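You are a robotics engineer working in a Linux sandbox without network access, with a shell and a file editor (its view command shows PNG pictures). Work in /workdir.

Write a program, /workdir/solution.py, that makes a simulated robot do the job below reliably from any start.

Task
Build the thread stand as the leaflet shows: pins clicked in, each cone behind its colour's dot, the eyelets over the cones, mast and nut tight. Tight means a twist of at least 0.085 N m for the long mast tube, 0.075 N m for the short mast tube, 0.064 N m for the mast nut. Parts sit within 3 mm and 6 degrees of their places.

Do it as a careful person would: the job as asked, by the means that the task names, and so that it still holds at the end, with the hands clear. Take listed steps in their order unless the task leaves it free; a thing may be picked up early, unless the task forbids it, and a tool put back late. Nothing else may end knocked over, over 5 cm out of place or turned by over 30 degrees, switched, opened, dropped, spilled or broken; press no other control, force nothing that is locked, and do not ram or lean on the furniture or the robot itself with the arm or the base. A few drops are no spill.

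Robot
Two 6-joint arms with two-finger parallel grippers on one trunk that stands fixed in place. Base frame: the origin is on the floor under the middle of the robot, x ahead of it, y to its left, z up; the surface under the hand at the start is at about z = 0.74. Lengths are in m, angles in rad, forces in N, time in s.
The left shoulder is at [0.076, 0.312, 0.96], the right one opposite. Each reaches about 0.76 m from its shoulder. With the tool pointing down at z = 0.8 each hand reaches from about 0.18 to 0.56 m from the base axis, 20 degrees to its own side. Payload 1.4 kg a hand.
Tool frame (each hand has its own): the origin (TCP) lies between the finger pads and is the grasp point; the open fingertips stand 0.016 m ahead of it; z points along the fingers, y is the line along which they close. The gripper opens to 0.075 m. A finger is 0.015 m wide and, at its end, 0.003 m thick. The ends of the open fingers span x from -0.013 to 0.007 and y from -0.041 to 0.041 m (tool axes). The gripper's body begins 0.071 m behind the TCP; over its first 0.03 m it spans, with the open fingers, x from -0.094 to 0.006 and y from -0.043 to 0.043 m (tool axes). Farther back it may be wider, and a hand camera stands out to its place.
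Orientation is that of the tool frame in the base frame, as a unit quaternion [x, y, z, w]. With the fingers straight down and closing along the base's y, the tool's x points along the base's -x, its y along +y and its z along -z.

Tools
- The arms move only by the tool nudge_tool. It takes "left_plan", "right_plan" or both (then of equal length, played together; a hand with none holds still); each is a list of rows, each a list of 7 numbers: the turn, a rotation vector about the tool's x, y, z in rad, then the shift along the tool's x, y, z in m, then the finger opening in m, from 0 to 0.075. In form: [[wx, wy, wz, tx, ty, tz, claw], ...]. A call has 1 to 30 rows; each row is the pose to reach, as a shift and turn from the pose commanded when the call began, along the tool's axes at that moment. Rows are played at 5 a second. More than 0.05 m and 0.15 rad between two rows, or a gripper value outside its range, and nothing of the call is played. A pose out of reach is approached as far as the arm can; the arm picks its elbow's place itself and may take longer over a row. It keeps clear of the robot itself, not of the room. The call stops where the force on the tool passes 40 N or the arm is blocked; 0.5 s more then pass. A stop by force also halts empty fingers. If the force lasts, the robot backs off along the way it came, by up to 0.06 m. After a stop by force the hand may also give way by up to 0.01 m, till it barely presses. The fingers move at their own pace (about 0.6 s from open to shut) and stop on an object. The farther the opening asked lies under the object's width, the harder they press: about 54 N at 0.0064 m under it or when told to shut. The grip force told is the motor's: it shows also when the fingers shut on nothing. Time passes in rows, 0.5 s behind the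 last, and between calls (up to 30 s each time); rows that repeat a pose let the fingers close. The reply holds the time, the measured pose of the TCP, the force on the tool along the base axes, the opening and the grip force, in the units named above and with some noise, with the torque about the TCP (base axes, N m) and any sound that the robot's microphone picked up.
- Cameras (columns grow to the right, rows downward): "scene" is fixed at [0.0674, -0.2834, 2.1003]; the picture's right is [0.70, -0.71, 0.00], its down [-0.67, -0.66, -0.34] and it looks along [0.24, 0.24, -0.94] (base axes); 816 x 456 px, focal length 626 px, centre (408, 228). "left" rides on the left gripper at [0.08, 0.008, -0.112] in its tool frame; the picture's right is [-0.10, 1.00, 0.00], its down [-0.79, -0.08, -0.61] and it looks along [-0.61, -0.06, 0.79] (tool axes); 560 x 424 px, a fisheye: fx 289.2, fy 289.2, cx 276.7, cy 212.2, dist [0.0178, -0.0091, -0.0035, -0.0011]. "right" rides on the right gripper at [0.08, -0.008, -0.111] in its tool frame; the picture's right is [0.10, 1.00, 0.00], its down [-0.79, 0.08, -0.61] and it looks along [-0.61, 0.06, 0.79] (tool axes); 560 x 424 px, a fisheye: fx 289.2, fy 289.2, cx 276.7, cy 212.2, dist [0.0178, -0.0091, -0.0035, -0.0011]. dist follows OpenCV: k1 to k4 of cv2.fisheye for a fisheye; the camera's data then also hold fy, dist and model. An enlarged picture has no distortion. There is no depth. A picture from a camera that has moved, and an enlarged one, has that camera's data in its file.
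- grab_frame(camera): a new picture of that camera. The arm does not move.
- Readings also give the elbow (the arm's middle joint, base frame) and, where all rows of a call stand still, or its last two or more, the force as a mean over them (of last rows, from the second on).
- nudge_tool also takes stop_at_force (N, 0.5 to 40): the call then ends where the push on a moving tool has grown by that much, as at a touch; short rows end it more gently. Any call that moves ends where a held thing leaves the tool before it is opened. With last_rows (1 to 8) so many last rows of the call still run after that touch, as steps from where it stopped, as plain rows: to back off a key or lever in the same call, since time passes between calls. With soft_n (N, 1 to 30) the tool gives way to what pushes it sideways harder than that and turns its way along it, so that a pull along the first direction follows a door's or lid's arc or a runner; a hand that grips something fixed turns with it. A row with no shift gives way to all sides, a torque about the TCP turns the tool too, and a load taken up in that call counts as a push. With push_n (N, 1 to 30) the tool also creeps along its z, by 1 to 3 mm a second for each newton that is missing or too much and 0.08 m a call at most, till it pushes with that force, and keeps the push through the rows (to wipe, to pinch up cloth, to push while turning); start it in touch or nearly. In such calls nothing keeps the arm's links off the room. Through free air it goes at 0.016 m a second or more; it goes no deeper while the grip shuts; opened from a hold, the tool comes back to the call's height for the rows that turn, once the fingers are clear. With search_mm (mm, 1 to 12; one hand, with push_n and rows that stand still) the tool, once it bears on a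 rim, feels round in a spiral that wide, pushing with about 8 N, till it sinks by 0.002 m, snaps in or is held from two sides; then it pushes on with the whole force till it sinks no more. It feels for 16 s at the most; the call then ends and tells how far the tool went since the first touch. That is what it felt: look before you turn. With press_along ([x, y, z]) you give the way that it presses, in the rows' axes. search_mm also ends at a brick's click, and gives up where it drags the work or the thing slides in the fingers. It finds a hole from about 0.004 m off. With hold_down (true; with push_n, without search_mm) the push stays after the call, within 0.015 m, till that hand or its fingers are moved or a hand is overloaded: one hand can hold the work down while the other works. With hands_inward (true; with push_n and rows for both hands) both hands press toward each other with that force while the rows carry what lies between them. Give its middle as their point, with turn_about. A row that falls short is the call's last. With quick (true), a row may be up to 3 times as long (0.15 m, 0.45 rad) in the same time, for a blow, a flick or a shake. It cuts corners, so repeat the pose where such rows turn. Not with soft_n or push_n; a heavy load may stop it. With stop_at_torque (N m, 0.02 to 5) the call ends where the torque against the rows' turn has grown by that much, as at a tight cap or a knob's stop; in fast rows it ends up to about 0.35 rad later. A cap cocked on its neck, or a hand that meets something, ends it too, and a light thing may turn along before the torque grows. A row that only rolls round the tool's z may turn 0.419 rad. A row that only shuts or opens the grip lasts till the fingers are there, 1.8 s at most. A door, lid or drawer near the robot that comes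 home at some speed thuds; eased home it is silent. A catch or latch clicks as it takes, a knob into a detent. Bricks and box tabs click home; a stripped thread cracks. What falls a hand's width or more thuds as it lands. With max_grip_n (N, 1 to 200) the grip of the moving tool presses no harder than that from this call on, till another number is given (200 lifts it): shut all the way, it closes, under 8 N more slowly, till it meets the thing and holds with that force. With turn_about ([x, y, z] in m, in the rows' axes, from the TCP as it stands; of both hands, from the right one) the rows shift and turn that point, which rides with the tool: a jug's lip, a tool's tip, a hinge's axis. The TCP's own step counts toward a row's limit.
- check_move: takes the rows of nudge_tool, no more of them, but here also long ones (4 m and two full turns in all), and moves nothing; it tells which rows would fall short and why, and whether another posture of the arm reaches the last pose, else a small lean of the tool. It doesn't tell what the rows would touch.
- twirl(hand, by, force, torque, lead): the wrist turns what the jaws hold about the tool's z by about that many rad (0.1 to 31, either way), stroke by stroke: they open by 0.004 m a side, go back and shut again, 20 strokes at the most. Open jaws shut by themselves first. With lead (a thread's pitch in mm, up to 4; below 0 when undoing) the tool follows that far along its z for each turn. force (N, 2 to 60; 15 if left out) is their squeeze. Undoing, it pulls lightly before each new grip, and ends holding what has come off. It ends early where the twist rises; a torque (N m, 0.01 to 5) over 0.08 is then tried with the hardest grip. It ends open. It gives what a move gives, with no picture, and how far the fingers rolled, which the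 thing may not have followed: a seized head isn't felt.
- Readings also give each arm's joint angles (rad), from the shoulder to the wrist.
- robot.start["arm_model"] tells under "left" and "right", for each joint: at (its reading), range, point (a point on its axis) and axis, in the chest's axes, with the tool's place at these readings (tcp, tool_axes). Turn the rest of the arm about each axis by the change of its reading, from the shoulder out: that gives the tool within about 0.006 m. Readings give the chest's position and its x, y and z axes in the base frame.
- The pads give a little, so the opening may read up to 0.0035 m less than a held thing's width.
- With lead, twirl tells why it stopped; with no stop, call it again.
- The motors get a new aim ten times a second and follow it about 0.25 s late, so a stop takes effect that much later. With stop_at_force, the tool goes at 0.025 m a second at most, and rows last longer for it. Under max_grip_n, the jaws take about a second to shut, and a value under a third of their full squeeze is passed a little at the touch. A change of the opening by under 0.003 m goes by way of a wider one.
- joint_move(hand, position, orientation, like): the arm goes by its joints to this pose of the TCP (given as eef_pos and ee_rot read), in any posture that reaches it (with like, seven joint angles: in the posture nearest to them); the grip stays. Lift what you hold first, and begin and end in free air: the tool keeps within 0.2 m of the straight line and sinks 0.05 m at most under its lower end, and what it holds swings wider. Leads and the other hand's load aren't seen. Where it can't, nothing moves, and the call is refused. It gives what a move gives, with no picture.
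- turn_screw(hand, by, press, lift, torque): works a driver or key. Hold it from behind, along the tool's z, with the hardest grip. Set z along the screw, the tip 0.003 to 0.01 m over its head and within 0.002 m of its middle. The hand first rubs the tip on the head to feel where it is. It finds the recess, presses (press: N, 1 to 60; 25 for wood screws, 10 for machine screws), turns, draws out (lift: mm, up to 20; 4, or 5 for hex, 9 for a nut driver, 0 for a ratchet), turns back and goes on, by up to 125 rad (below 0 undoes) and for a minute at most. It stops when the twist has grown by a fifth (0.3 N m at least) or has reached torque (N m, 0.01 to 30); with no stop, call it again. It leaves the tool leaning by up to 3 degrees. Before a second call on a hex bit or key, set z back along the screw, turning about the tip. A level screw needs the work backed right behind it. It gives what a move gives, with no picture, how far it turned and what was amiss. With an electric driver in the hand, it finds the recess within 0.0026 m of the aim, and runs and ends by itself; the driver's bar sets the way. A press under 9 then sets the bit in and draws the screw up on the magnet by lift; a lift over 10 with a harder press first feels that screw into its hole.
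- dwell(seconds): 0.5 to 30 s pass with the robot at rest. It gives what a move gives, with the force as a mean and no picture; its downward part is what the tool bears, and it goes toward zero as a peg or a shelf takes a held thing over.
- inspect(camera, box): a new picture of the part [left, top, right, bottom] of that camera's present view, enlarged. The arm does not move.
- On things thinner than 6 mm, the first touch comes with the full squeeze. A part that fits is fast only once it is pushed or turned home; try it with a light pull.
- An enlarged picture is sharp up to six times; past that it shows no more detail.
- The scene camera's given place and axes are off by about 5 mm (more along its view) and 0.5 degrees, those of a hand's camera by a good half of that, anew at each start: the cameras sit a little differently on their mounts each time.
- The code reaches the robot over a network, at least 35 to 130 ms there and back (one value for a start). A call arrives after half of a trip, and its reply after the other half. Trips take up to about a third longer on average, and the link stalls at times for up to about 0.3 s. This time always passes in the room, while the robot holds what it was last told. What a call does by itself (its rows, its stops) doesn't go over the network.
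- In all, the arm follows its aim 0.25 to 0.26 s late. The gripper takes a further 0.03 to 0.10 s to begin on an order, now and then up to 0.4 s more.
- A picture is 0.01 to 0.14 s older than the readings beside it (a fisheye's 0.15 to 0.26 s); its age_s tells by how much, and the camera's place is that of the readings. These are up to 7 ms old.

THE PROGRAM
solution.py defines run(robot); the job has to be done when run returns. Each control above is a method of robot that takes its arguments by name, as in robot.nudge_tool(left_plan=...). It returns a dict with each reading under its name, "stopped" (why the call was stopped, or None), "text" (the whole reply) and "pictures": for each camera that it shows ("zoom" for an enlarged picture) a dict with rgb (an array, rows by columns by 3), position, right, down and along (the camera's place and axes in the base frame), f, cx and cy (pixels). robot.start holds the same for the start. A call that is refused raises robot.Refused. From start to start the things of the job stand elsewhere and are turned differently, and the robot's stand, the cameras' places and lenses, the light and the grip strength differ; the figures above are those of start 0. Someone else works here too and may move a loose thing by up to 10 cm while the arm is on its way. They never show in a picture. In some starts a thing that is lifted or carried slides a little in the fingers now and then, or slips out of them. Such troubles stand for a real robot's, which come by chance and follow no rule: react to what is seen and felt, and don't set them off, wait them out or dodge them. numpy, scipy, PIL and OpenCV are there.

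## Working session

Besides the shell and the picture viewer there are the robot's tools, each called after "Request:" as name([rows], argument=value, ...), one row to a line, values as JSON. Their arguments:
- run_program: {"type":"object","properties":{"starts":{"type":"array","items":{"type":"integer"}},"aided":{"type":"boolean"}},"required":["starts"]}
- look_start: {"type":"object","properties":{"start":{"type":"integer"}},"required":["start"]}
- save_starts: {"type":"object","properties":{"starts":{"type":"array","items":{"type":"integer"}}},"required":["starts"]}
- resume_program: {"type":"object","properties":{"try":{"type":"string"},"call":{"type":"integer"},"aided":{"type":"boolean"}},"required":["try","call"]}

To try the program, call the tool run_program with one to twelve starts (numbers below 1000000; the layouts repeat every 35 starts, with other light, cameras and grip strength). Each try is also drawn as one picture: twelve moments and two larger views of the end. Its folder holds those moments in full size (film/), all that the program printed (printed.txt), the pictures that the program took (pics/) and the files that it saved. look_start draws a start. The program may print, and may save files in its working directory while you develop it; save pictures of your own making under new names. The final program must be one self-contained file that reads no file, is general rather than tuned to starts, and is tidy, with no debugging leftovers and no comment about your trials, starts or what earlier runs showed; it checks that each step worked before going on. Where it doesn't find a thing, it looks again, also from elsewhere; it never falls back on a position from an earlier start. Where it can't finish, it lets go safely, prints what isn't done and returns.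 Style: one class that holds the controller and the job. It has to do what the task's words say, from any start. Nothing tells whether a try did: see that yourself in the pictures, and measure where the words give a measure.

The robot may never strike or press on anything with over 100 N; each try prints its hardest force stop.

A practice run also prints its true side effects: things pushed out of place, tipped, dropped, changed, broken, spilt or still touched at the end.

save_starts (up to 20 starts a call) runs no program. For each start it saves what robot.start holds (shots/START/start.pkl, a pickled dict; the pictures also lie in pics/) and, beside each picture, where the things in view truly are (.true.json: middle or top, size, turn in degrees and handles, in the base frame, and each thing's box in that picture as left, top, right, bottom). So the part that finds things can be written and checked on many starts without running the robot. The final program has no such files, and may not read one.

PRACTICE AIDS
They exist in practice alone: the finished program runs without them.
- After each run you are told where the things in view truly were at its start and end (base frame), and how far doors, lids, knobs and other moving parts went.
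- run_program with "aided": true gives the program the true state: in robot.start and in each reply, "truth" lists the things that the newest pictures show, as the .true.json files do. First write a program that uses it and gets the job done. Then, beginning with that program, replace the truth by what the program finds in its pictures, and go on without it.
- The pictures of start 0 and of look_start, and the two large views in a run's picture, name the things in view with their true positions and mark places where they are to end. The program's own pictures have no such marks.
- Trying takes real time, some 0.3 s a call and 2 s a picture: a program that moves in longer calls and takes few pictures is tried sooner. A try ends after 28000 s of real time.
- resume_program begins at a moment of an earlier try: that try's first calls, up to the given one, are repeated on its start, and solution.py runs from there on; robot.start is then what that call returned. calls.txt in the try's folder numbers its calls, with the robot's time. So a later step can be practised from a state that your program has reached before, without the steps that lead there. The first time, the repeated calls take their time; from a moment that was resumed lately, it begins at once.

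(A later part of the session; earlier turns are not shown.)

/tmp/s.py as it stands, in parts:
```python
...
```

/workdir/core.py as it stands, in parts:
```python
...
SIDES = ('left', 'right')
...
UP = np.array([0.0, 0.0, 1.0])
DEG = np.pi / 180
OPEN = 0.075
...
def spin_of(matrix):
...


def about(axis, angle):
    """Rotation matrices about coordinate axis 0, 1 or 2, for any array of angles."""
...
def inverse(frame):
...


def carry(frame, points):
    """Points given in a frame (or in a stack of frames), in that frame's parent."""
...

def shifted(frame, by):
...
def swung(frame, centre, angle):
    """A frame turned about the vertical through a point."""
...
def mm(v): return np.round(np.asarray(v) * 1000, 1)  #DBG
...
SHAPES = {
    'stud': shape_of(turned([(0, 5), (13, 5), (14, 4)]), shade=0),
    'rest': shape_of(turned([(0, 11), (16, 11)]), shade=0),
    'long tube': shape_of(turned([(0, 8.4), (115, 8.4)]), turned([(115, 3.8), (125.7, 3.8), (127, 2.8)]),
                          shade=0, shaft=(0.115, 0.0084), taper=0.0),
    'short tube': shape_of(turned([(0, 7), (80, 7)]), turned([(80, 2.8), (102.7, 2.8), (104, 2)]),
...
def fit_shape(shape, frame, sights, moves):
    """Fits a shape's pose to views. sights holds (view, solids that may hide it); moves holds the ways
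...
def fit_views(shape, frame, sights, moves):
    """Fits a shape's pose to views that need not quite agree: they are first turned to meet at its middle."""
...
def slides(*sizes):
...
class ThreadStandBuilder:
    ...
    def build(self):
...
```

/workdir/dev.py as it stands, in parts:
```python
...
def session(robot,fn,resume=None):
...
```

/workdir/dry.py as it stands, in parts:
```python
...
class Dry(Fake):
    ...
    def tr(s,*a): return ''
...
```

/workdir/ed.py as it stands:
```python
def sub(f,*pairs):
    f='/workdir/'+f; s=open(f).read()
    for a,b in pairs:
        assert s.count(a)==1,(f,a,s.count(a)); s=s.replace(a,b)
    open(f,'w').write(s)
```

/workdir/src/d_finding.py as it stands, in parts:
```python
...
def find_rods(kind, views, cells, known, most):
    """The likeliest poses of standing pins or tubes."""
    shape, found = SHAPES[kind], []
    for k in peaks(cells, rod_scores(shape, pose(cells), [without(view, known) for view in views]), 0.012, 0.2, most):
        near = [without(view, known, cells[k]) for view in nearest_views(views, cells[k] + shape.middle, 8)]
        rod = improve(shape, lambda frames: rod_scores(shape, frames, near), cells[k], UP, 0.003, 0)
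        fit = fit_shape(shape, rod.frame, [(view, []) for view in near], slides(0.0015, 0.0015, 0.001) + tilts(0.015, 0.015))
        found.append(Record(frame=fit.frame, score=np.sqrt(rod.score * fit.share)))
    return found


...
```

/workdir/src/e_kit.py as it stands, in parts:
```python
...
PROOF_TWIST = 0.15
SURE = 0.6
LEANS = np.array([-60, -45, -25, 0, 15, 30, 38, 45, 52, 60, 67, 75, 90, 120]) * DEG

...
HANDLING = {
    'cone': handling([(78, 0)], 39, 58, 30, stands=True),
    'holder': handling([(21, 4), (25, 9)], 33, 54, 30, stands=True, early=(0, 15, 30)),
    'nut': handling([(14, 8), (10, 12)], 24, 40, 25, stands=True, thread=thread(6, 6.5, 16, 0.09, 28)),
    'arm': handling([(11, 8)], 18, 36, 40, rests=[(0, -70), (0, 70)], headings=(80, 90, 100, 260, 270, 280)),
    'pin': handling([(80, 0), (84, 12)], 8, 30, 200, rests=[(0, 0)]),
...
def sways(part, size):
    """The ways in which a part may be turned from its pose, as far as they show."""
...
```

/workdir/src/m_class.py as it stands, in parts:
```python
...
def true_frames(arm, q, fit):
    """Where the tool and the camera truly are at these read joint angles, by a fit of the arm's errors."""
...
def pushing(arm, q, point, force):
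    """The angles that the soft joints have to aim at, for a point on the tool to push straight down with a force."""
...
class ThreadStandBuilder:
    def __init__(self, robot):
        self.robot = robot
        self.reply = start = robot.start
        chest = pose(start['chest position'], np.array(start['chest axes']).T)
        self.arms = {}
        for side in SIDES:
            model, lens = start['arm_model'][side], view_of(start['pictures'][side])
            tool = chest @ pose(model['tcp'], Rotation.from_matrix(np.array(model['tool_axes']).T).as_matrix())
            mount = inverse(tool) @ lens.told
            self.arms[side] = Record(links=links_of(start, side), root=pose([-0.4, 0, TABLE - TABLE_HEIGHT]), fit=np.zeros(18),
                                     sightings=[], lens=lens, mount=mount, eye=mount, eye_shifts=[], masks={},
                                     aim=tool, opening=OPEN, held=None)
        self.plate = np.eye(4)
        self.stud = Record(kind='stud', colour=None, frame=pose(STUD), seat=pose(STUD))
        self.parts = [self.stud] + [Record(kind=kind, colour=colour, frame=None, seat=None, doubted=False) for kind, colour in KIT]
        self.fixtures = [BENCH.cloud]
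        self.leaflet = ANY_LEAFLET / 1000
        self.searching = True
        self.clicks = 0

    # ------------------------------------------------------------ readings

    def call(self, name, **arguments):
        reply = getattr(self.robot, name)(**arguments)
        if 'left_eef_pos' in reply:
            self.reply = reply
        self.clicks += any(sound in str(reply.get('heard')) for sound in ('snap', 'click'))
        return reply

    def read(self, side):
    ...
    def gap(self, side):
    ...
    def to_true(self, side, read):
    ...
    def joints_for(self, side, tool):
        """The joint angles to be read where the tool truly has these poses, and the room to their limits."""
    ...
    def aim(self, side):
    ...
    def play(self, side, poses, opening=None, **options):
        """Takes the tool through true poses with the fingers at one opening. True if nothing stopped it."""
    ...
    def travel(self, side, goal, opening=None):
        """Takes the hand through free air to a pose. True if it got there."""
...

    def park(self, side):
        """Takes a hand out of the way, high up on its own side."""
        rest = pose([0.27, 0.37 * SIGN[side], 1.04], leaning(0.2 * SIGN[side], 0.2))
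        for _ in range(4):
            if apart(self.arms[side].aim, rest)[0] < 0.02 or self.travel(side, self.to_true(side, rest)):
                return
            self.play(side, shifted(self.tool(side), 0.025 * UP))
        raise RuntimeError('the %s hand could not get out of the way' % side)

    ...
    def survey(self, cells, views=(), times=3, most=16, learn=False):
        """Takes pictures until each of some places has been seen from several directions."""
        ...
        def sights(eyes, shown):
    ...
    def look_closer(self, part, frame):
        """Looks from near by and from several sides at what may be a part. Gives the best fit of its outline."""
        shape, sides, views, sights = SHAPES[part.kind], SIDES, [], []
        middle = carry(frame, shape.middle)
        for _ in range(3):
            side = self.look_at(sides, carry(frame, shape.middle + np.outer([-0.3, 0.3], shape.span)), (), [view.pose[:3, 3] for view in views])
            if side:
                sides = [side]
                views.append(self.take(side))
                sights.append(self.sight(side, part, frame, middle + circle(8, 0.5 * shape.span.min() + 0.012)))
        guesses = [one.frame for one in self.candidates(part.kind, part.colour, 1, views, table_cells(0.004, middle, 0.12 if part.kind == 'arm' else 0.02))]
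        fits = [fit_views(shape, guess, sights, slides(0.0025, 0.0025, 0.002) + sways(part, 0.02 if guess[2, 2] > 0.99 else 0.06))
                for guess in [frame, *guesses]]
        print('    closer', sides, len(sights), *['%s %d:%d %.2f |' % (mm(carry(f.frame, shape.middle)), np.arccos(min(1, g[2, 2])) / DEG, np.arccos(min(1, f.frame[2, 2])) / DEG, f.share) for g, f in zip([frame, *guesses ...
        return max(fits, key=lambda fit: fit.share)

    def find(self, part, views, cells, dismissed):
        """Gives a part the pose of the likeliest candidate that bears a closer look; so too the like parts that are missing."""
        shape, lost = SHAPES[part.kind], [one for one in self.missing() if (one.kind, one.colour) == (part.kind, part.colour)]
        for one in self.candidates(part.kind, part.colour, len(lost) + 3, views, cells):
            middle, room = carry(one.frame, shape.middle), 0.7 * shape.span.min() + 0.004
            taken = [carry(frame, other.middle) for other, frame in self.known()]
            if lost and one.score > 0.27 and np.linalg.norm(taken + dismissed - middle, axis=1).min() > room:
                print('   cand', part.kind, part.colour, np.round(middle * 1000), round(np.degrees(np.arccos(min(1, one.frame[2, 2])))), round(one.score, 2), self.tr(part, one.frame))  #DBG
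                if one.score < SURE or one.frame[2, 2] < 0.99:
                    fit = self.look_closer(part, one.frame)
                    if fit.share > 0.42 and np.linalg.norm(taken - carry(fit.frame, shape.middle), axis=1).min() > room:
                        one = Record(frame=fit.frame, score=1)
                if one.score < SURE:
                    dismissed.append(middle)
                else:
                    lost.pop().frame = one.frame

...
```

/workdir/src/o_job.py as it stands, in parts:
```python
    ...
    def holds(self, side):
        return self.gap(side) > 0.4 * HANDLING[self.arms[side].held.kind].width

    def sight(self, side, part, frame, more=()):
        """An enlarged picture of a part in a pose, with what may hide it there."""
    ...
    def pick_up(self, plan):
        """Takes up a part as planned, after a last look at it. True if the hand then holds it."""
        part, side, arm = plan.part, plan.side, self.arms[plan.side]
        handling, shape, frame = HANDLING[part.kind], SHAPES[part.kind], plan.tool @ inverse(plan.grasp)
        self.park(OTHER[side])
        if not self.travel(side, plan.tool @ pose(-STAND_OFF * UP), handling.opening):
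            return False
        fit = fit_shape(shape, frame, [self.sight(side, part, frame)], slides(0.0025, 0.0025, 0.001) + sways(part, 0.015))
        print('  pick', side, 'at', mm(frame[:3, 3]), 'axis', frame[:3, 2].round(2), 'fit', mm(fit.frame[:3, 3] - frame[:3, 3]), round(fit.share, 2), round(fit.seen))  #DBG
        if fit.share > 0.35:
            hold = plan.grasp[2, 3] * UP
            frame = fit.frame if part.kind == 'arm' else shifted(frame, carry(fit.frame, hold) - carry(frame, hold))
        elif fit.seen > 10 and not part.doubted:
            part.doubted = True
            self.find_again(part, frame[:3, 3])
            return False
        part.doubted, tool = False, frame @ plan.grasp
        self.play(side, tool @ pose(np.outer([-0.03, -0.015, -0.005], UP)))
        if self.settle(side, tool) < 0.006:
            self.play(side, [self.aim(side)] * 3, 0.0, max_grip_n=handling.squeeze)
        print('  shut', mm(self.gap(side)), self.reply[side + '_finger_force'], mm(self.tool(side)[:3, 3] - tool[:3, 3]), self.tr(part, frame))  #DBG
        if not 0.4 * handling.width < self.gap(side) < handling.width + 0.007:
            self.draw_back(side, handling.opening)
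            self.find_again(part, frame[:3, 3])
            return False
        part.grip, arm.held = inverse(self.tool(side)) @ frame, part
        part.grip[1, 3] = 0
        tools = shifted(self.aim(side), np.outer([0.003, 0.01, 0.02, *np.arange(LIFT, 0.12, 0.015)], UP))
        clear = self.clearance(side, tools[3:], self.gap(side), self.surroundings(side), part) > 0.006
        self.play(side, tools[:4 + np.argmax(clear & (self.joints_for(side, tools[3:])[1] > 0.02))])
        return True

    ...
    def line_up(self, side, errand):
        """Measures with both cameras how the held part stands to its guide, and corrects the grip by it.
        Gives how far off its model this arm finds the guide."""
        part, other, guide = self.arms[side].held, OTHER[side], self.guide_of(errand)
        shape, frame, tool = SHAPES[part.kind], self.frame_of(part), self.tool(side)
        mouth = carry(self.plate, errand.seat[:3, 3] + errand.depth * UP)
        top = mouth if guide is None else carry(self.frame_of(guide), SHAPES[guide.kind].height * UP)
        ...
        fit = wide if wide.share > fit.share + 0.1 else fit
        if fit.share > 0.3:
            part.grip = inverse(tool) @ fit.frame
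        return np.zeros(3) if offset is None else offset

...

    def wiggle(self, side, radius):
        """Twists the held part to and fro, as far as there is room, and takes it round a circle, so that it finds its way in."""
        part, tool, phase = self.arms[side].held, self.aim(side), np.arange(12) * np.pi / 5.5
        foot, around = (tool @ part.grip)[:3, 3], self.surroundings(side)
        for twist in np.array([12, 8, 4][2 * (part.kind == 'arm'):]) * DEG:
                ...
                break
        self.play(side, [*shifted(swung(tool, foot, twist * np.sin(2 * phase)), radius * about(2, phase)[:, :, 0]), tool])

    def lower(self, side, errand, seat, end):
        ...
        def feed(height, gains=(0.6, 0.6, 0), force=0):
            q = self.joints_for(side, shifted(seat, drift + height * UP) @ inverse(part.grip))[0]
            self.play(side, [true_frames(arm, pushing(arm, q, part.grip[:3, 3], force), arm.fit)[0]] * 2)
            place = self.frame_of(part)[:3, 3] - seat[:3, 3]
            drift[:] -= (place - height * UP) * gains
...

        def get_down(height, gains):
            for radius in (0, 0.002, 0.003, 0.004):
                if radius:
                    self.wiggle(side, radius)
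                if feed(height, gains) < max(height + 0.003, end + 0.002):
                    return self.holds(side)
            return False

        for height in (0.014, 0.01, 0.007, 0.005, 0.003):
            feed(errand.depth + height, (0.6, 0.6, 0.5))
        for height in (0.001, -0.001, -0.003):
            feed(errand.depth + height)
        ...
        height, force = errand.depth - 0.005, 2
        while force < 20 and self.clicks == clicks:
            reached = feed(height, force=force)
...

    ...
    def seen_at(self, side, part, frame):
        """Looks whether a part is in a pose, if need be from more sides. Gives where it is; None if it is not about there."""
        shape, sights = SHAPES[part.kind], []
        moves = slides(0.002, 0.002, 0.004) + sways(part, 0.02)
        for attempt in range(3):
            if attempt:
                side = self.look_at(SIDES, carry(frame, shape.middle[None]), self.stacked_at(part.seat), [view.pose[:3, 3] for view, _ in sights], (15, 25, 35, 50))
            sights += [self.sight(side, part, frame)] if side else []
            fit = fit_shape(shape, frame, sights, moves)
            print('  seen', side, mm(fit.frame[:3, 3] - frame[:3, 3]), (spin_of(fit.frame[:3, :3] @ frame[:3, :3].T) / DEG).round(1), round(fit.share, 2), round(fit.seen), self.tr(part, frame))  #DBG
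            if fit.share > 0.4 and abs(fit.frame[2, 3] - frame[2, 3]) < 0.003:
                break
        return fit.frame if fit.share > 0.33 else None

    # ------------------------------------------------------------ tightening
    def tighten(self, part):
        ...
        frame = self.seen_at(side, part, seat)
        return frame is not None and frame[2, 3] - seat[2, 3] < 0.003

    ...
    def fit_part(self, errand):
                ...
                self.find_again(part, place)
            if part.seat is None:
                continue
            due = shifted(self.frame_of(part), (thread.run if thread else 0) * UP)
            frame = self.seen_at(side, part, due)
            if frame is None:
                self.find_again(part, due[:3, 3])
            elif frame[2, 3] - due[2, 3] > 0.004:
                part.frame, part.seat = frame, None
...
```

View /tmp/a.png

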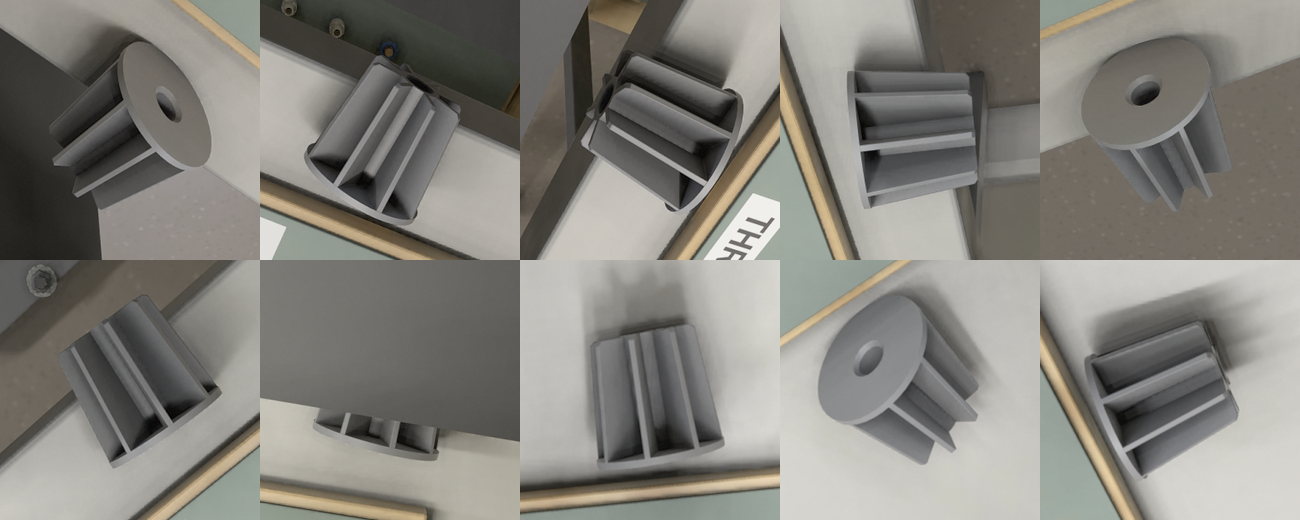

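```bash
cd /workdir && grep -h "!!" runs/022_start100/out.txt | head -3
python - <<'E'
from ed import sub
sub('src/d_finding.py',("score=np.sqrt(rod.score * fit.share)","score=0.9 * np.sqrt(rod.score * fit.share)"))
sub('src/e_kit.py',("SURE = 0.6\n","SURE, LIKELY, FAINT = 0.6, 0.5, 0.3\n"))
sub('src/m_class.py',
("""            if lost and one.score > 0.27 and""","""            if lost and one.score > FAINT and"""),
("""                    fit = self.look_closer(part, one.frame)
                    if fit.share > 0.42 and np.linalg.norm(taken - carry(fit.frame, shape.middle), axis=1).min() > room:
                        one = Record(frame=fit.frame, score=1)
                if one.score < SURE:
                    dismissed.append(middle)
""","""                    fit = self.look_closer(part, one.frame)
                    one = Record(frame=fit.frame if fit.share > 0.28 else one.frame, score=one.score + (fit.share - 0.2) * (fit.seen > 20))
                if one.score < LIKELY or np.linalg.norm(taken - carry(one.frame, shape.middle), axis=1).min() < room:
                    dismissed.append(middle)
"""),
("""        print('    closer', sides, len(sights), *['%s %d:%d %.2f |' % (mm(carry(f.frame, shape.middle)), np.arccos(min(1, g[2, 2])) / DEG, np.arccos(min(1, f.frame[2, 2])) / DEG, f.share) for g, f in zip([frame, *guesses], fits)])  #DBG
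""","""        print('    closer', sides, len(sights), *['%s %d %.2f %s' % (mm(carry(f.frame, shape.middle)), np.arccos(min(1, f.frame[2, 2])) / DEG, f.share, self.tr(part, f.frame)) for f in [max(fits, key=lambda fit: fit.share)]])  #DBG
"""),
("""        self.clicks = 0

""","""        self.clicks = 0
        self.slipped = False

"""),
("""for sound in ('snap', 'click'))
""","""for sound in ('snap', 'click'))
        self.slipped |= 'left the tool' in str(reply.get('stopped'))
"""),
("""        for side in SIDES:
            self.park(side)
        self.searching = True""","""        for side in SIDES:
            self.park(side, OPEN)
        self.searching = True"""),
("""    def park(self, side):""","""    def park(self, side, opening=None):"""),
("""self.travel(side, self.to_true(side, rest)):""","""self.travel(side, self.to_true(side, rest), opening):"""),
)
sub('src/o_job.py',
("""        return self.gap(side) > 0.4 * HANDLING""","""        return not self.slipped and self.gap(side) > 0.4 * HANDLING"""),
("slides(0.0025, 0.0025, 0.001) + sways(part, 0.015))\n        print('  pick'","slides(0.0025, 0.0025, 0.001) + sways(part, 0.03))\n        print('  pick'"),
("if fit.share > 0.35:\n            hold","if fit.share > 0.3:\n            hold"),
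("part.grip, arm.held = inverse(self.tool(side)) @ frame, part","part.grip, arm.held, self.slipped = inverse(self.tool(side)) @ frame, part, False"),
("""    def wiggle(self, side, radius):
        \"\"\"Twists the held part to and fro, as far as there is room, and takes it round a circle, so that it finds its way in.\"\"\"
        part, tool, phase = self.arms[side].held, self.aim(side), np.arange(12) * np.pi / 5.5
""","""    def bear_down(self, side, tools, force):
        \"\"\"Takes the tool through poses while the foot of the held part pushes down with a force.\"\"\"
        arm = self.arms[side]
        angles = [pushing(arm, q, arm.held.grip[:3, 3], force) for q in self.joints_for(side, np.array(tools))[0]]
        self.play(side, true_frames(arm, np.array(angles), arm.fit)[0])

    def wiggle(self, side, tool, radius):
        \"\"\"Twists the held part to and fro, as far as there is room, and takes it round a circle, so that it finds its way in.\"\"\"
        part, phase = self.arms[side].held, np.arange(12) * np.pi / 5.5
"""),
("""        self.play(side, [*shifted(swung(tool, foot, twist * np.sin(2 * phase)), radius * about(2, phase)[:, :, 0]), tool])""",
"""        self.bear_down(side, [tool, *shifted(swung(tool, foot, twist * np.sin(2 * phase)), radius * about(2, phase)[:, :, 0]), tool], 2)"""),
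("""            q = self.joints_for(side, shifted(seat, drift + height * UP) @ inverse(part.grip))[0]
            self.play(side, [true_frames(arm, pushing(arm, q, part.grip[:3, 3], force), arm.fit)[0]] * 2)
""","""            self.bear_down(side, [shifted(seat, drift + height * UP) @ inverse(part.grip)] * 2, force)
"""),
("""            for radius in (0, 0.002, 0.003, 0.004):
                if radius:
                    self.wiggle(side, radius)
                if feed(height, gains) < max(height + 0.003, end + 0.002):
                    return self.holds(side)
            return False
""","""            for radius in (0.002, 0.003, 0.004, None):
                reached = feed(height, gains)
                if reached < max(height + 0.003, end + 0.002) or not self.holds(side):
                    return self.holds(side)
                if radius:
                    drift[:] = in_air
                    self.wiggle(side, shifted(seat, drift + (reached - 0.001) * UP) @ inverse(part.grip), radius)
            return False
"""),
("""        for height in (0.001, -0.001, -0.003):""","""        in_air = drift.copy()
        for height in (0.001, -0.001, -0.003):"""),
("while force < 20 and self.clicks == clicks:","while force < 12 and height > -0.006 and self.clicks == clicks:"),
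("""        shape, sights = SHAPES[part.kind], []
        moves = slides(0.002, 0.002, 0.004) + sways(part, 0.02)
""","""        shape, sights, best = SHAPES[part.kind], [], Record(share=0.3, frame=None)
        moves = slides(0.002, 0.002, 0.003) + sways(part, 0.02)
"""),
("""            sights += [self.sight(side, part, frame)] if side else []
            fit = fit_shape(shape, frame, sights, moves)
""","""            if side:
                sights.append(self.sight(side, part, frame))
                fit = fit_views(shape, frame, sights, moves)
                best = fit if fit.share > min(best.share, 0.4) else best
"""),
("""            print('  seen', side,""","""                print('  seen', side,"""),
("""            if fit.share > 0.4 and abs(fit.frame[2, 3] - frame[2, 3]) < 0.003:
                break
        return fit.frame if fit.share > 0.33 else None
""","""            if best.share > 0.38 and not self.amiss(part, best.frame, frame):
                break
        return best.frame

    def amiss(self, part, frame, due):
        \"\"\"Whether a part that is seen in a pose has not gone all the way down, or is turned from where it belongs.\"\"\"
        turn = abs(spin_of(frame[:3, :3] @ due[:3, :3].T)[2]) if part.kind == 'arm' else 0
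        return frame[2, 3] - due[2, 3] > (0.0035 if HANDLING[part.kind].thread else 0.006) or turn > 2 * DEG
"""),
("return frame is not None and frame[2, 3] - seat[2, 3] < 0.003","return frame is not None and not self.amiss(part, frame, seat)"),
("""            if part.seat is None:
                continue
""","""            if part.seat is None:
                continue
            if part.kind == 'pin':
                return
"""),
("elif frame[2, 3] - due[2, 3] > 0.004:","elif self.amiss(part, frame, due):"),
)
E
./build.sh && timeout 500 python dry.py 30 2>&1 | tail -5
```

```text
   !! call 208 t 303.0 stopped in row 3 (left hand): the held thing left the tool; the commanded pose is now the measured one
30 cpu 49 t 1113 calls 611 pics 72 [] []
```

```bash
cd /workdir && cat > solution.py <<'E'
import sys; sys.path.insert(0,'/workdir')
from dev import *
def run(robot): session(robot,lambda b:b.build())
E
```

```text
(no output)
```

Request:
run_program(starts=[175,177,178,180,184,185], aided=true)

```text
start 175: the simulator could not run this start; take another

start 177: the simulator could not run this start; take another

start 178: the simulator could not run this start; take another

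start 180: the simulator could not run this start; take another

start 184: the simulator could not run this start; take another

start 185: the simulator could not run this start; take another
```

```bash
cd /workdir; ls -la runs | tail -8; ls -la runs/024_* 2>/dev/null | head -20; tail -3 runs/024_*/out.txt 2>/dev/null | cut -c1-200; free -m; df -h /workdir /tmp | cat; ps aux --sort=-%mem | head -5 | cut -c1-160
```

```text
drwxr-xr-x  4 agent agent 4096 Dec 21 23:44 022_start116
drwxr-xr-x  4 agent agent 4096 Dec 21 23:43 022_start118
drwxr-xr-x  4 agent agent 4096 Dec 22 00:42 023_start144
drwxr-xr-x  4 agent agent 4096 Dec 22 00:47 023_start146
drwxr-xr-x  4 agent agent 4096 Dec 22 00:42 023_start147
drwxr-xr-x  4 agent agent 4096 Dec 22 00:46 023_start153
drwxr-xr-x  4 agent agent 4096 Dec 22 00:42 023_start157
drwxr-xr-x  4 agent agent 4096 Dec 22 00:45 023_start162
               total        used        free      shared  buff/cache   available
Mem:            3987         350        3397          13         465        3636
Swap:              0           0           0
Filesystem      Size  Used Avail Use% Mounted on
/dev/vda        252G  3.3G   78G   5% /
/dev/vda        252G  3.3G   78G   5% /
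USER       PID %CPU %MEM    VSZ   RSS TTY      STAT START   TIME COMMAND
root         1  0.4  0.3  69168 14456 ?        S<Ll Dec21   1:28 /process_api --firecracker-init --addr 0.0.0.0:2024 --max-ws-buffer-size 32768 --block-local-co
agent      447  0.0  0.1   6080  5132 ?        Ss   Dec21   0:01 bash /dev/fd/3
agent     6761  0.0  0.1   7112  4232 ?        R    00:52   0:00 ps aux --sort=-%mem
```

Request:
run_program(starts=[210,212,213,215,219,220], aided=true)

```text
start 210: the program ran to its end; ended at 1545 s after 827 calls; force stops 0; side effects: none; picture: runs/025_start210/film.png
truly, at the start (base frame, m): cone holder middle [0.46, 0.198, 0.768], turned -91.0 degrees; cone holder middle [0.464, 0.285, 0.757], turned -86.0 degrees; cone holder middle [0.606, -0.004, 0.768], turned -175.0 degrees; cone holder middle [0.298, -0.061, 0.763], turned -134.0 degrees; overlock cone middle [0.465, -0.336, 0.801], turned -63.0 degrees; overlock cone middle [0.365, -0.26, 0.801], turned -90.0 degrees; overlock cone middle [0.372, -0.337, 0.801], turned -99.0 degrees; overlock cone middle [0.45, -0.26, 0.801], turned -90.0 degrees; thread guide arm middle [0.387, -0.08, 0.766], turned -90.0 degrees; spool pin middle [0.51, 0.1, 0.801], turned -90.0 degrees; spool pin middle [0.51, 0.148, 0.801], turned -90.0 degrees; spool pin middle [0.56, 0.124, 0.801], turned -90.0 degrees; spool pin middle [0.56, 0.172, 0.801], turned -90.0 degrees; long mast tube middle [0.55, -0.26, 0.814], turned -90.0 degrees; short mast tube middle [0.55, -0.33, 0.803], turned -90.0 degrees; mast nut middle [0.58, 0.2, 0.758], turned -90.0 degrees
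truly, at the end (base frame, m): cone holder middle [0.504, -0.048, 0.789], turned -7.0 degrees; cone holder middle [0.503, -0.113, 0.789], turned -26.0 degrees; cone holder middle [0.504, 0.017, 0.789], turned -179.0 degrees; cone holder middle [0.502, -0.178, 0.789], turned -171.0 degrees; overlock cone middle [0.503, 0.018, 0.819], turned -75.0 degrees; overlock cone middle [0.505, -0.048, 0.819], turned -70.0 degrees; overlock cone middle [0.504, -0.112, 0.819], turned -84.0 degrees; overlock cone middle [0.501, -0.179, 0.819], turned -94.0 degrees; thread guide arm middle [0.527, -0.08, 0.971], turned -92.0 degrees; spool pin middle [0.504, 0.017, 0.807], turned -90.0 degrees; spool pin middle [0.503, -0.113, 0.807], turned -5.0 degrees; spool pin middle [0.503, -0.048, 0.807], turned -86.0 degrees; spool pin middle [0.502, -0.178, 0.807], turned -75.0 degrees; long mast tube middle [0.547, -0.081, 0.833], turned -75.0 degrees; short mast tube middle [0.547, -0.081, 0.936], turned -56.0 degrees; mast nut middle [0.547, -0.081, 0.985], turned 89.0 degrees

start 212: the program ran to its end; ended at 979 s after 488 calls; force stops 0; side effects: stand pin is still touched; picture: runs/025_start212/film.png
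truly, at the start (base frame, m): cone holder middle [0.399, 0.019, 0.768], turned 16.0 degrees; cone holder middle [0.295, 0.128, 0.757], turned -2.0 degrees; cone holder middle [0.549, 0.21, 0.762], turned -19.0 degrees; cone holder middle [0.353, 0.125, 0.768], turned 24.0 degrees; overlock cone middle [0.45, -0.395, 0.801], turned -90.0 degrees; overlock cone middle [0.365, -0.31, 0.801], turned -90.0 degrees; overlock cone middle [0.365, -0.395, 0.801], turned -90.0 degrees; overlock cone middle [0.45, -0.31, 0.801], turned -90.0 degrees; thread guide arm middle [0.387, -0.13, 0.766], turned -90.0 degrees; spool pin middle [0.51, 0.05, 0.801], turned -90.0 degrees; spool pin middle [0.51, 0.098, 0.801], turned -90.0 degrees; spool pin middle [0.56, 0.074, 0.801], turned -90.0 degrees; spool pin middle [0.56, 0.122, 0.801], turned -90.0 degrees; long mast tube middle [0.55, -0.31, 0.814], turned -90.0 degrees; short mast tube middle [0.55, -0.38, 0.803], turned -90.0 degrees; mast nut middle [0.58, 0.15, 0.758], turned -90.0 degrees
truly, at the end (base frame, m): cone holder middle [0.399, 0.019, 0.768], turned 16.0 degrees; cone holder middle [0.295, 0.128, 0.757], turned -2.0 degrees; cone holder middle [0.549, 0.211, 0.762], turned -19.0 degrees; cone holder middle [0.353, 0.125, 0.768], turned 24.0 degrees; overlock cone middle [0.45, -0.395, 0.801], turned -90.0 degrees; overlock cone middle [0.365, -0.31, 0.801], turned -90.0 degrees; overlock cone middle [0.365, -0.395, 0.801], turned -90.0 degrees; overlock cone middle [0.45, -0.31, 0.801], turned -90.0 degrees; thread guide arm middle [0.387, -0.13, 0.766], turned -90.0 degrees; spool pin middle [0.504, -0.228, 0.807], turned -89.0 degrees; spool pin middle [0.505, -0.164, 0.807], turned -59.0 degrees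; spool pin middle [0.511, -0.035, 0.834], turned -121.0 degrees; spool pin middle [0.505, -0.098, 0.807], turned -113.0 degrees; long mast tube middle [0.549, -0.131, 0.833], turned -75.0 degrees; short mast tube middle [0.549, -0.131, 0.936], turned -72.0 degrees; mast nut middle [0.58, 0.15, 0.758], turned -90.0 degrees

start 213: the program ran to its end; ended at 1659 s after 876 calls; force stops 0; side effects: none; picture: runs/025_start213/film.png
truly, at the start (base frame, m): cone holder middle [0.566, 0.286, 0.757], turned 32.0 degrees; cone holder middle [0.294, 0.09, 0.757], turned 135.0 degrees; cone holder middle [0.297, -0.11, 0.762], turned 40.0 degrees; cone holder middle [0.388, 0.175, 0.768], turned 26.0 degrees; overlock cone middle [0.45, -0.345, 0.801], turned -90.0 degrees; overlock cone middle [0.375, -0.269, 0.801], turned 65.0 degrees; overlock cone middle [0.365, -0.345, 0.801], turned -90.0 degrees; overlock cone middle [0.45, -0.26, 0.801], turned -90.0 degrees; thread guide arm middle [0.387, -0.08, 0.766], turned -90.0 degrees; spool pin middle [0.51, 0.1, 0.801], turned -90.0 degrees; spool pin middle [0.51, 0.148, 0.801], turned -90.0 degrees; spool pin middle [0.56, 0.124, 0.801], turned -90.0 degrees; spool pin middle [0.56, 0.172, 0.801], turned -90.0 degrees; long mast tube middle [0.55, -0.26, 0.814], turned -90.0 degrees; short mast tube middle [0.55, -0.33, 0.803], turned -90.0 degrees; mast nut middle [0.58, 0.2, 0.758], turned -90.0 degrees
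truly, at the end (base frame, m): cone holder middle [0.504, -0.113, 0.79], turned 89.0 degrees; cone holder middle [0.505, 0.017, 0.789], turned 125.0 degrees; cone holder middle [0.504, -0.178, 0.789], turned 27.0 degrees; cone holder middle [0.505, -0.049, 0.789], turned 102.0 degrees; overlock cone middle [0.505, 0.018, 0.819], turned -94.0 degrees; overlock cone middle [0.505, -0.049, 0.819], turned 65.0 degrees; overlock cone middle [0.504, -0.112, 0.819], turned -93.0 degrees; overlock cone middle [0.505, -0.178, 0.819], turned -24.0 degrees; thread guide arm middle [0.528, -0.081, 0.971], turned -92.0 degrees; spool pin middle [0.504, -0.113, 0.807], turned -52.0 degrees; spool pin middle [0.504, -0.178, 0.806], turned -96.0 degrees; spool pin middle [0.504, 0.017, 0.807], turned -100.0 degrees; spool pin middle [0.504, -0.049, 0.807], turned -126.0 degrees; long mast tube middle [0.548, -0.081, 0.833], turned -75.0 degrees; short mast tube middle [0.548, -0.081, 0.936], turned -61.0 degrees; mast nut middle [0.548, -0.081, 0.985], turned 96.0 degrees

start 215: the program ran to its end; ended at 1597 s after 881 calls; force stops 0; side effects: none; picture: runs/025_start215/film.png
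truly, at the start (base frame, m): cone holder middle [0.197, 0.064, 0.762], turned -141.0 degrees; cone holder middle [0.228, 0.294, 0.768], turned 102.0 degrees; cone holder middle [0.503, 0.373, 0.757], turned 38.0 degrees; cone holder middle [0.4, 0.36, 0.762], turned 106.0 degrees; overlock cone middle [0.35, -0.245, 0.801], turned -90.0 degrees; overlock cone middle [0.248, -0.17, 0.801], turned 126.0 degrees; overlock cone middle [0.275, -0.253, 0.801], turned 86.0 degrees; overlock cone middle [0.35, -0.16, 0.801], turned -90.0 degrees; thread guide arm middle [0.287, 0.02, 0.766], turned -90.0 degrees; spool pin middle [0.41, 0.2, 0.801], turned -90.0 degrees; spool pin middle [0.41, 0.248, 0.801], turned -90.0 degrees; spool pin middle [0.46, 0.224, 0.801], turned -90.0 degrees; spool pin middle [0.46, 0.272, 0.801], turned -90.0 degrees; long mast tube middle [0.45, -0.16, 0.814], turned -90.0 degrees; short mast tube middle [0.45, -0.23, 0.803], turned -90.0 degrees; mast nut middle [0.48, 0.3, 0.758], turned -90.0 degrees
truly, at the end (base frame, m): overlock cone middle [0.405, 0.117, 0.819], turned -99.0 degrees; overlock cone middle [0.405, 0.052, 0.819], turned 141.0 degrees; overlock cone middle [0.404, -0.012, 0.819], turned 77.0 degrees; overlock cone middle [0.404, -0.078, 0.819], turned -89.0 degrees; thread guide arm middle [0.428, 0.02, 0.971], turned -93.0 degrees; long mast tube middle [0.447, 0.019, 0.833], turned -108.0 degrees; short mast tube middle [0.447, 0.019, 0.936], turned -83.0 degrees; mast nut middle [0.447, 0.019, 0.985], turned 87.0 degrees

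start 219: the program ran to its end; ended at 1790 s after 1010 calls; force stops 0; side effects: none; picture: runs/025_start219/film.png
truly, at the start (base frame, m): cone holder middle [0.628, 0.432, 0.757], turned 60.0 degrees; cone holder middle [0.297, 0.077, 0.762], turned 91.0 degrees; cone holder middle [0.496, 0.386, 0.768], turned -164.0 degrees; cone holder middle [0.604, 0.193, 0.768], turned -180.0 degrees; overlock cone middle [0.45, -0.195, 0.801], turned -90.0 degrees; overlock cone middle [0.365, -0.11, 0.801], turned -90.0 degrees; overlock cone middle [0.365, -0.195, 0.801], turned -90.0 degrees; overlock cone middle [0.45, -0.11, 0.801], turned -90.0 degrees; thread guide arm middle [0.387, 0.07, 0.766], turned -90.0 degrees; spool pin middle [0.51, 0.25, 0.801], turned -90.0 degrees; spool pin middle [0.51, 0.298, 0.801], turned -90.0 degrees; spool pin middle [0.56, 0.274, 0.801], turned -90.0 degrees; spool pin middle [0.56, 0.322, 0.801], turned -90.0 degrees; long mast tube middle [0.55, -0.11, 0.814], turned -90.0 degrees; short mast tube middle [0.55, -0.18, 0.803], turned -90.0 degrees; mast nut middle [0.58, 0.35, 0.758], turned -90.0 degrees
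truly, at the end (base frame, m): overlock cone middle [0.502, 0.168, 0.819], turned -97.0 degrees; overlock cone middle [0.503, 0.102, 0.819], turned -67.0 degrees; overlock cone middle [0.503, 0.04, 0.819], turned -75.0 degrees; overlock cone middle [0.504, -0.026, 0.819], turned -75.0 degrees; thread guide arm middle [0.527, 0.07, 0.971], turned -87.0 degrees; long mast tube middle [0.548, 0.071, 0.833], turned -115.0 degrees; short mast tube middle [0.548, 0.071, 0.936], turned -113.0 degrees; mast nut middle [0.548, 0.071, 0.985], turned 88.0 degrees

start 220: the program ran to its end; ended at 1061 s after 573 calls; force stops 0; side effects: none; picture: runs/025_start220/film.png
truly, at the start (base frame, m): cone holder middle [0.344, 0.279, 0.768], turned 49.0 degrees; cone holder middle [0.196, 0.288, 0.757], turned -167.0 degrees; cone holder middle [0.525, 0.408, 0.762], turned 124.0 degrees; cone holder middle [0.428, 0.387, 0.768], turned -95.0 degrees; overlock cone middle [0.35, -0.195, 0.801], turned -90.0 degrees; overlock cone middle [0.265, -0.11, 0.801], turned -90.0 degrees; overlock cone middle [0.265, -0.195, 0.801], turned -90.0 degrees; overlock cone middle [0.35, -0.11, 0.801], turned -90.0 degrees; thread guide arm middle [0.287, 0.07, 0.766], turned -90.0 degrees; spool pin middle [0.41, 0.25, 0.801], turned -90.0 degrees; spool pin middle [0.41, 0.298, 0.801], turned -90.0 degrees; spool pin middle [0.46, 0.274, 0.801], turned -90.0 degrees; spool pin middle [0.46, 0.322, 0.801], turned -90.0 degrees; long mast tube middle [0.45, -0.11, 0.814], turned -90.0 degrees; short mast tube middle [0.45, -0.18, 0.803], turned -90.0 degrees; mast nut middle [0.48, 0.35, 0.758], turned -90.0 degrees
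truly, at the end (base frame, m): cone holder middle [0.405, -0.029, 0.789], turned 59.0 degrees; cone holder middle [0.196, 0.288, 0.757], turned -167.0 degrees; cone holder middle [0.406, 0.102, 0.789], turned 170.0 degrees; cone holder middle [0.406, 0.037, 0.789], turned -42.0 degrees; overlock cone middle [0.35, -0.195, 0.801], turned -90.0 degrees; overlock cone middle [0.265, -0.11, 0.801], turned -90.0 degrees; overlock cone middle [0.265, -0.195, 0.801], turned -90.0 degrees; overlock cone middle [0.35, -0.11, 0.801], turned -90.0 degrees; thread guide arm middle [0.287, 0.07, 0.766], turned -90.0 degrees; spool pin middle [0.404, 0.167, 0.806], turned -109.0 degrees; spool pin middle [0.407, 0.037, 0.807], turned -31.0 degrees; spool pin middle [0.406, 0.102, 0.807], turned -94.0 degrees; spool pin middle [0.404, -0.029, 0.807], turned -95.0 degrees; long mast tube middle [0.448, 0.07, 0.833], turned -90.0 degrees; short mast tube middle [0.448, 0.07, 0.936], turned -54.0 degrees; mast nut middle [0.48, 0.35, 0.758], turned -90.0 degrees
```

View /workdir/runs/025_start210/film.png

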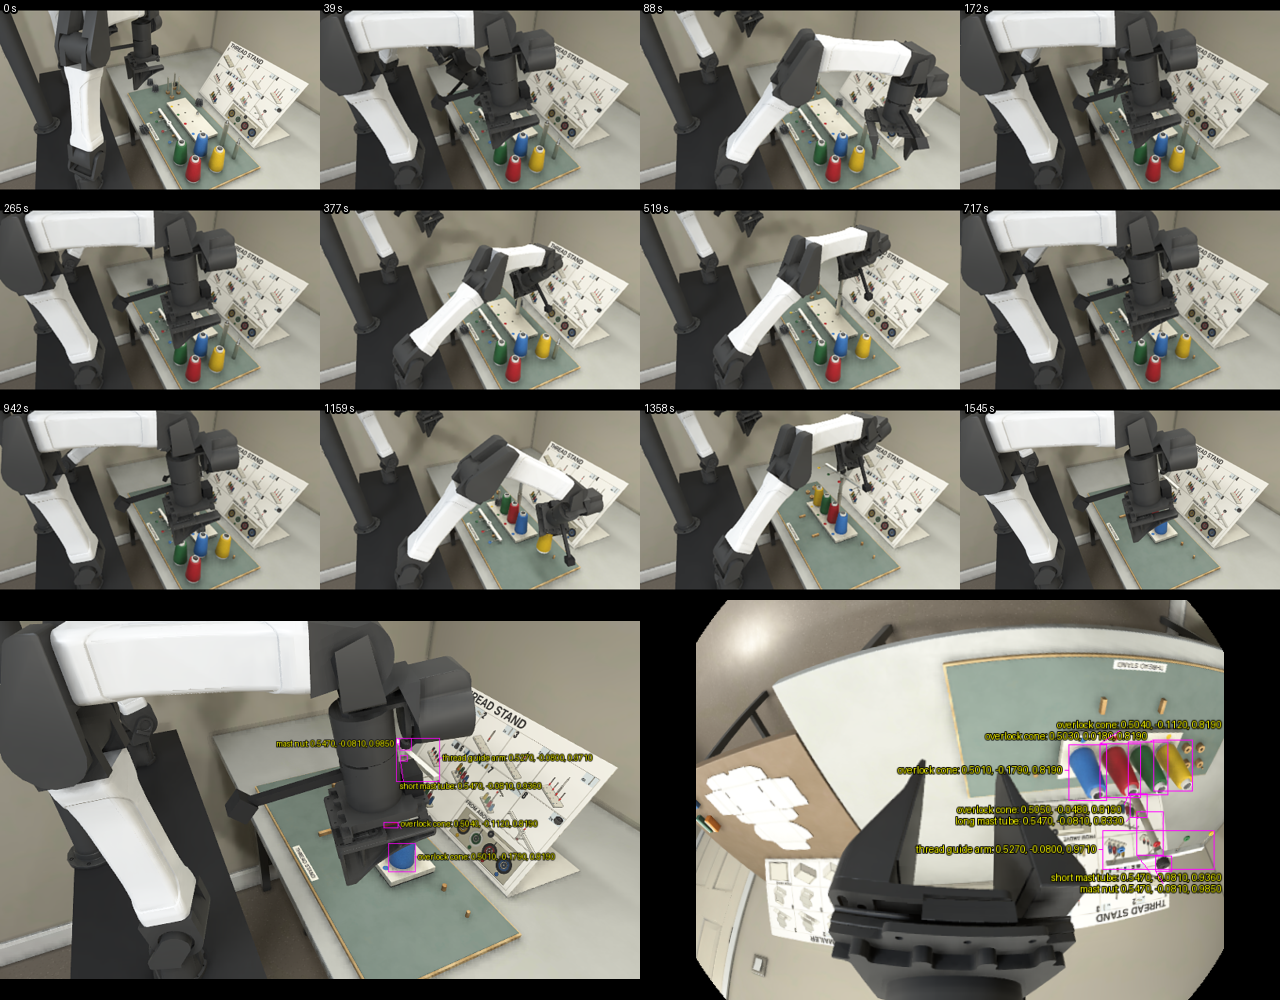

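```bash
cd /workdir; python /tmp/s.py runs/025_*/out.txt; grep -h "Stopped\|While\|Error" runs/025_*/out.txt | cut -c1-200; grep -c '!!' runs/025_*/out.txt
```

```text
runs/025_start210/out.txt
   long tube |h85 v2 ; short tube |h71 v2 W; pin |h-65 v2 S; pin |h-5 v1 S; pin |h-75 v2 S; pin |h-90 v2 S; holder |h95 v2 ; holder |h0 v2 ; holder |h0 v2 ; holder |h-45 v2 ; blue cone |h76 v2 ; red cone |h66 v2 ; green cone |h-70 v1 ; yellow cone; yellow cone |h60 v2 ; arm |h81 v2 ; nut |h-20 v2 W
runs/025_start212/out.txt
   long tube |h85 v2 ; short tube |h71 v2 ; pin |h81 v2 S; pin |h-20 v2 WS; pin |h-70 v2 WWW |h-75 v2 S; pin |h-90 v2 WWW |h-90 v2 WWW |h-90 v2 WWW |h-90 v2 WWW
runs/025_start213/out.txt
   long tube |h85 v2 ; short tube |h71 v2 ; pin |h-65 v2 S; pin |h-20 v2 WS; pin |h-75 v2 S; pin |h-90 v2 S; holder |h91 v2 ; holder |h0 v2 W; holder |h0 v2 ; holder |h-90 v2  |h-90 v2 ; blue cone |h76 v2 ; red cone |h66 v2 ; green cone |h-70 v1 ; yellow cone |h56 ; yellow cone |h55 v2 ; arm |h80 v2 ; nut |h-15 v2 W
runs/025_start215/out.txt
   long tube |h90 v2 W; short tube |h91 v2 ; pin |h-65 v2 S; pin |h0 v2 S; pin |h-75 v2 S; pin |h-90 v2 S; holder |h-70 v2 ; holder |h0 v2 ; holder |h80 v1 ; holder; holder |h75 v1 ; blue cone |h91 v2 ; red cone |h61 v2 ; green cone |h-75 v1 ; yellow cone |h-90 v2 ; arm |h91 v2 ; nut |h-50 v2 
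runs/025_start219/out.txt
   long tube |h55 v2 ; short tube |h55 v2 ; pin |h-69 v2 S; pin |h-24 v2 S; pin |h-74 v2 WWW |h-74 v2 S; pin |h-89 v2 S; holder |h-69 v2 W; holder |h1 v2 ; holder |h1 v2 ; holder |h-89 v2 ; blue cone; blue cone; blue cone; blue cone; blue cone |h74 v2 ; red cone; red cone; red cone |h60 v2 ; green cone |h-69 v1 ; yellow cone; yellow cone; yellow cone; yellow cone |h-79 v2 ; arm |h-79 v2 ; nut |h-39 v1 
runs/025_start220/out.txt
   long tube |h90 v2 ; short tube |h90 v2 ; pin |h-65 v2 S; pin |h0 v2 S; pin |h-75 v2 S; pin |h-90 v2 S; holder |h-70 v2 ; holder |h0 v2 ; holder; holder; holder |h0 v2 ; holder; holder; holder; holder; holder; holder; holder; holder; holder; holder
Stopped: there is no place to put down the pin. Not done: pin, holder, holder, holder, holder, blue cone, red cone, green cone, yellow cone, arm, nut.
While withdrawing: there is no place to put down the pin.
Stopped: the holder does not go to its seat. Not done: holder, blue cone, red cone, green cone, yellow cone, arm, nut.
runs/025_start210/out.txt:0
runs/025_start212/out.txt:0
runs/025_start213/out.txt:1
runs/025_start215/out.txt:0
runs/025_start219/out.txt:1
runs/025_start220/out.txt:10
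```

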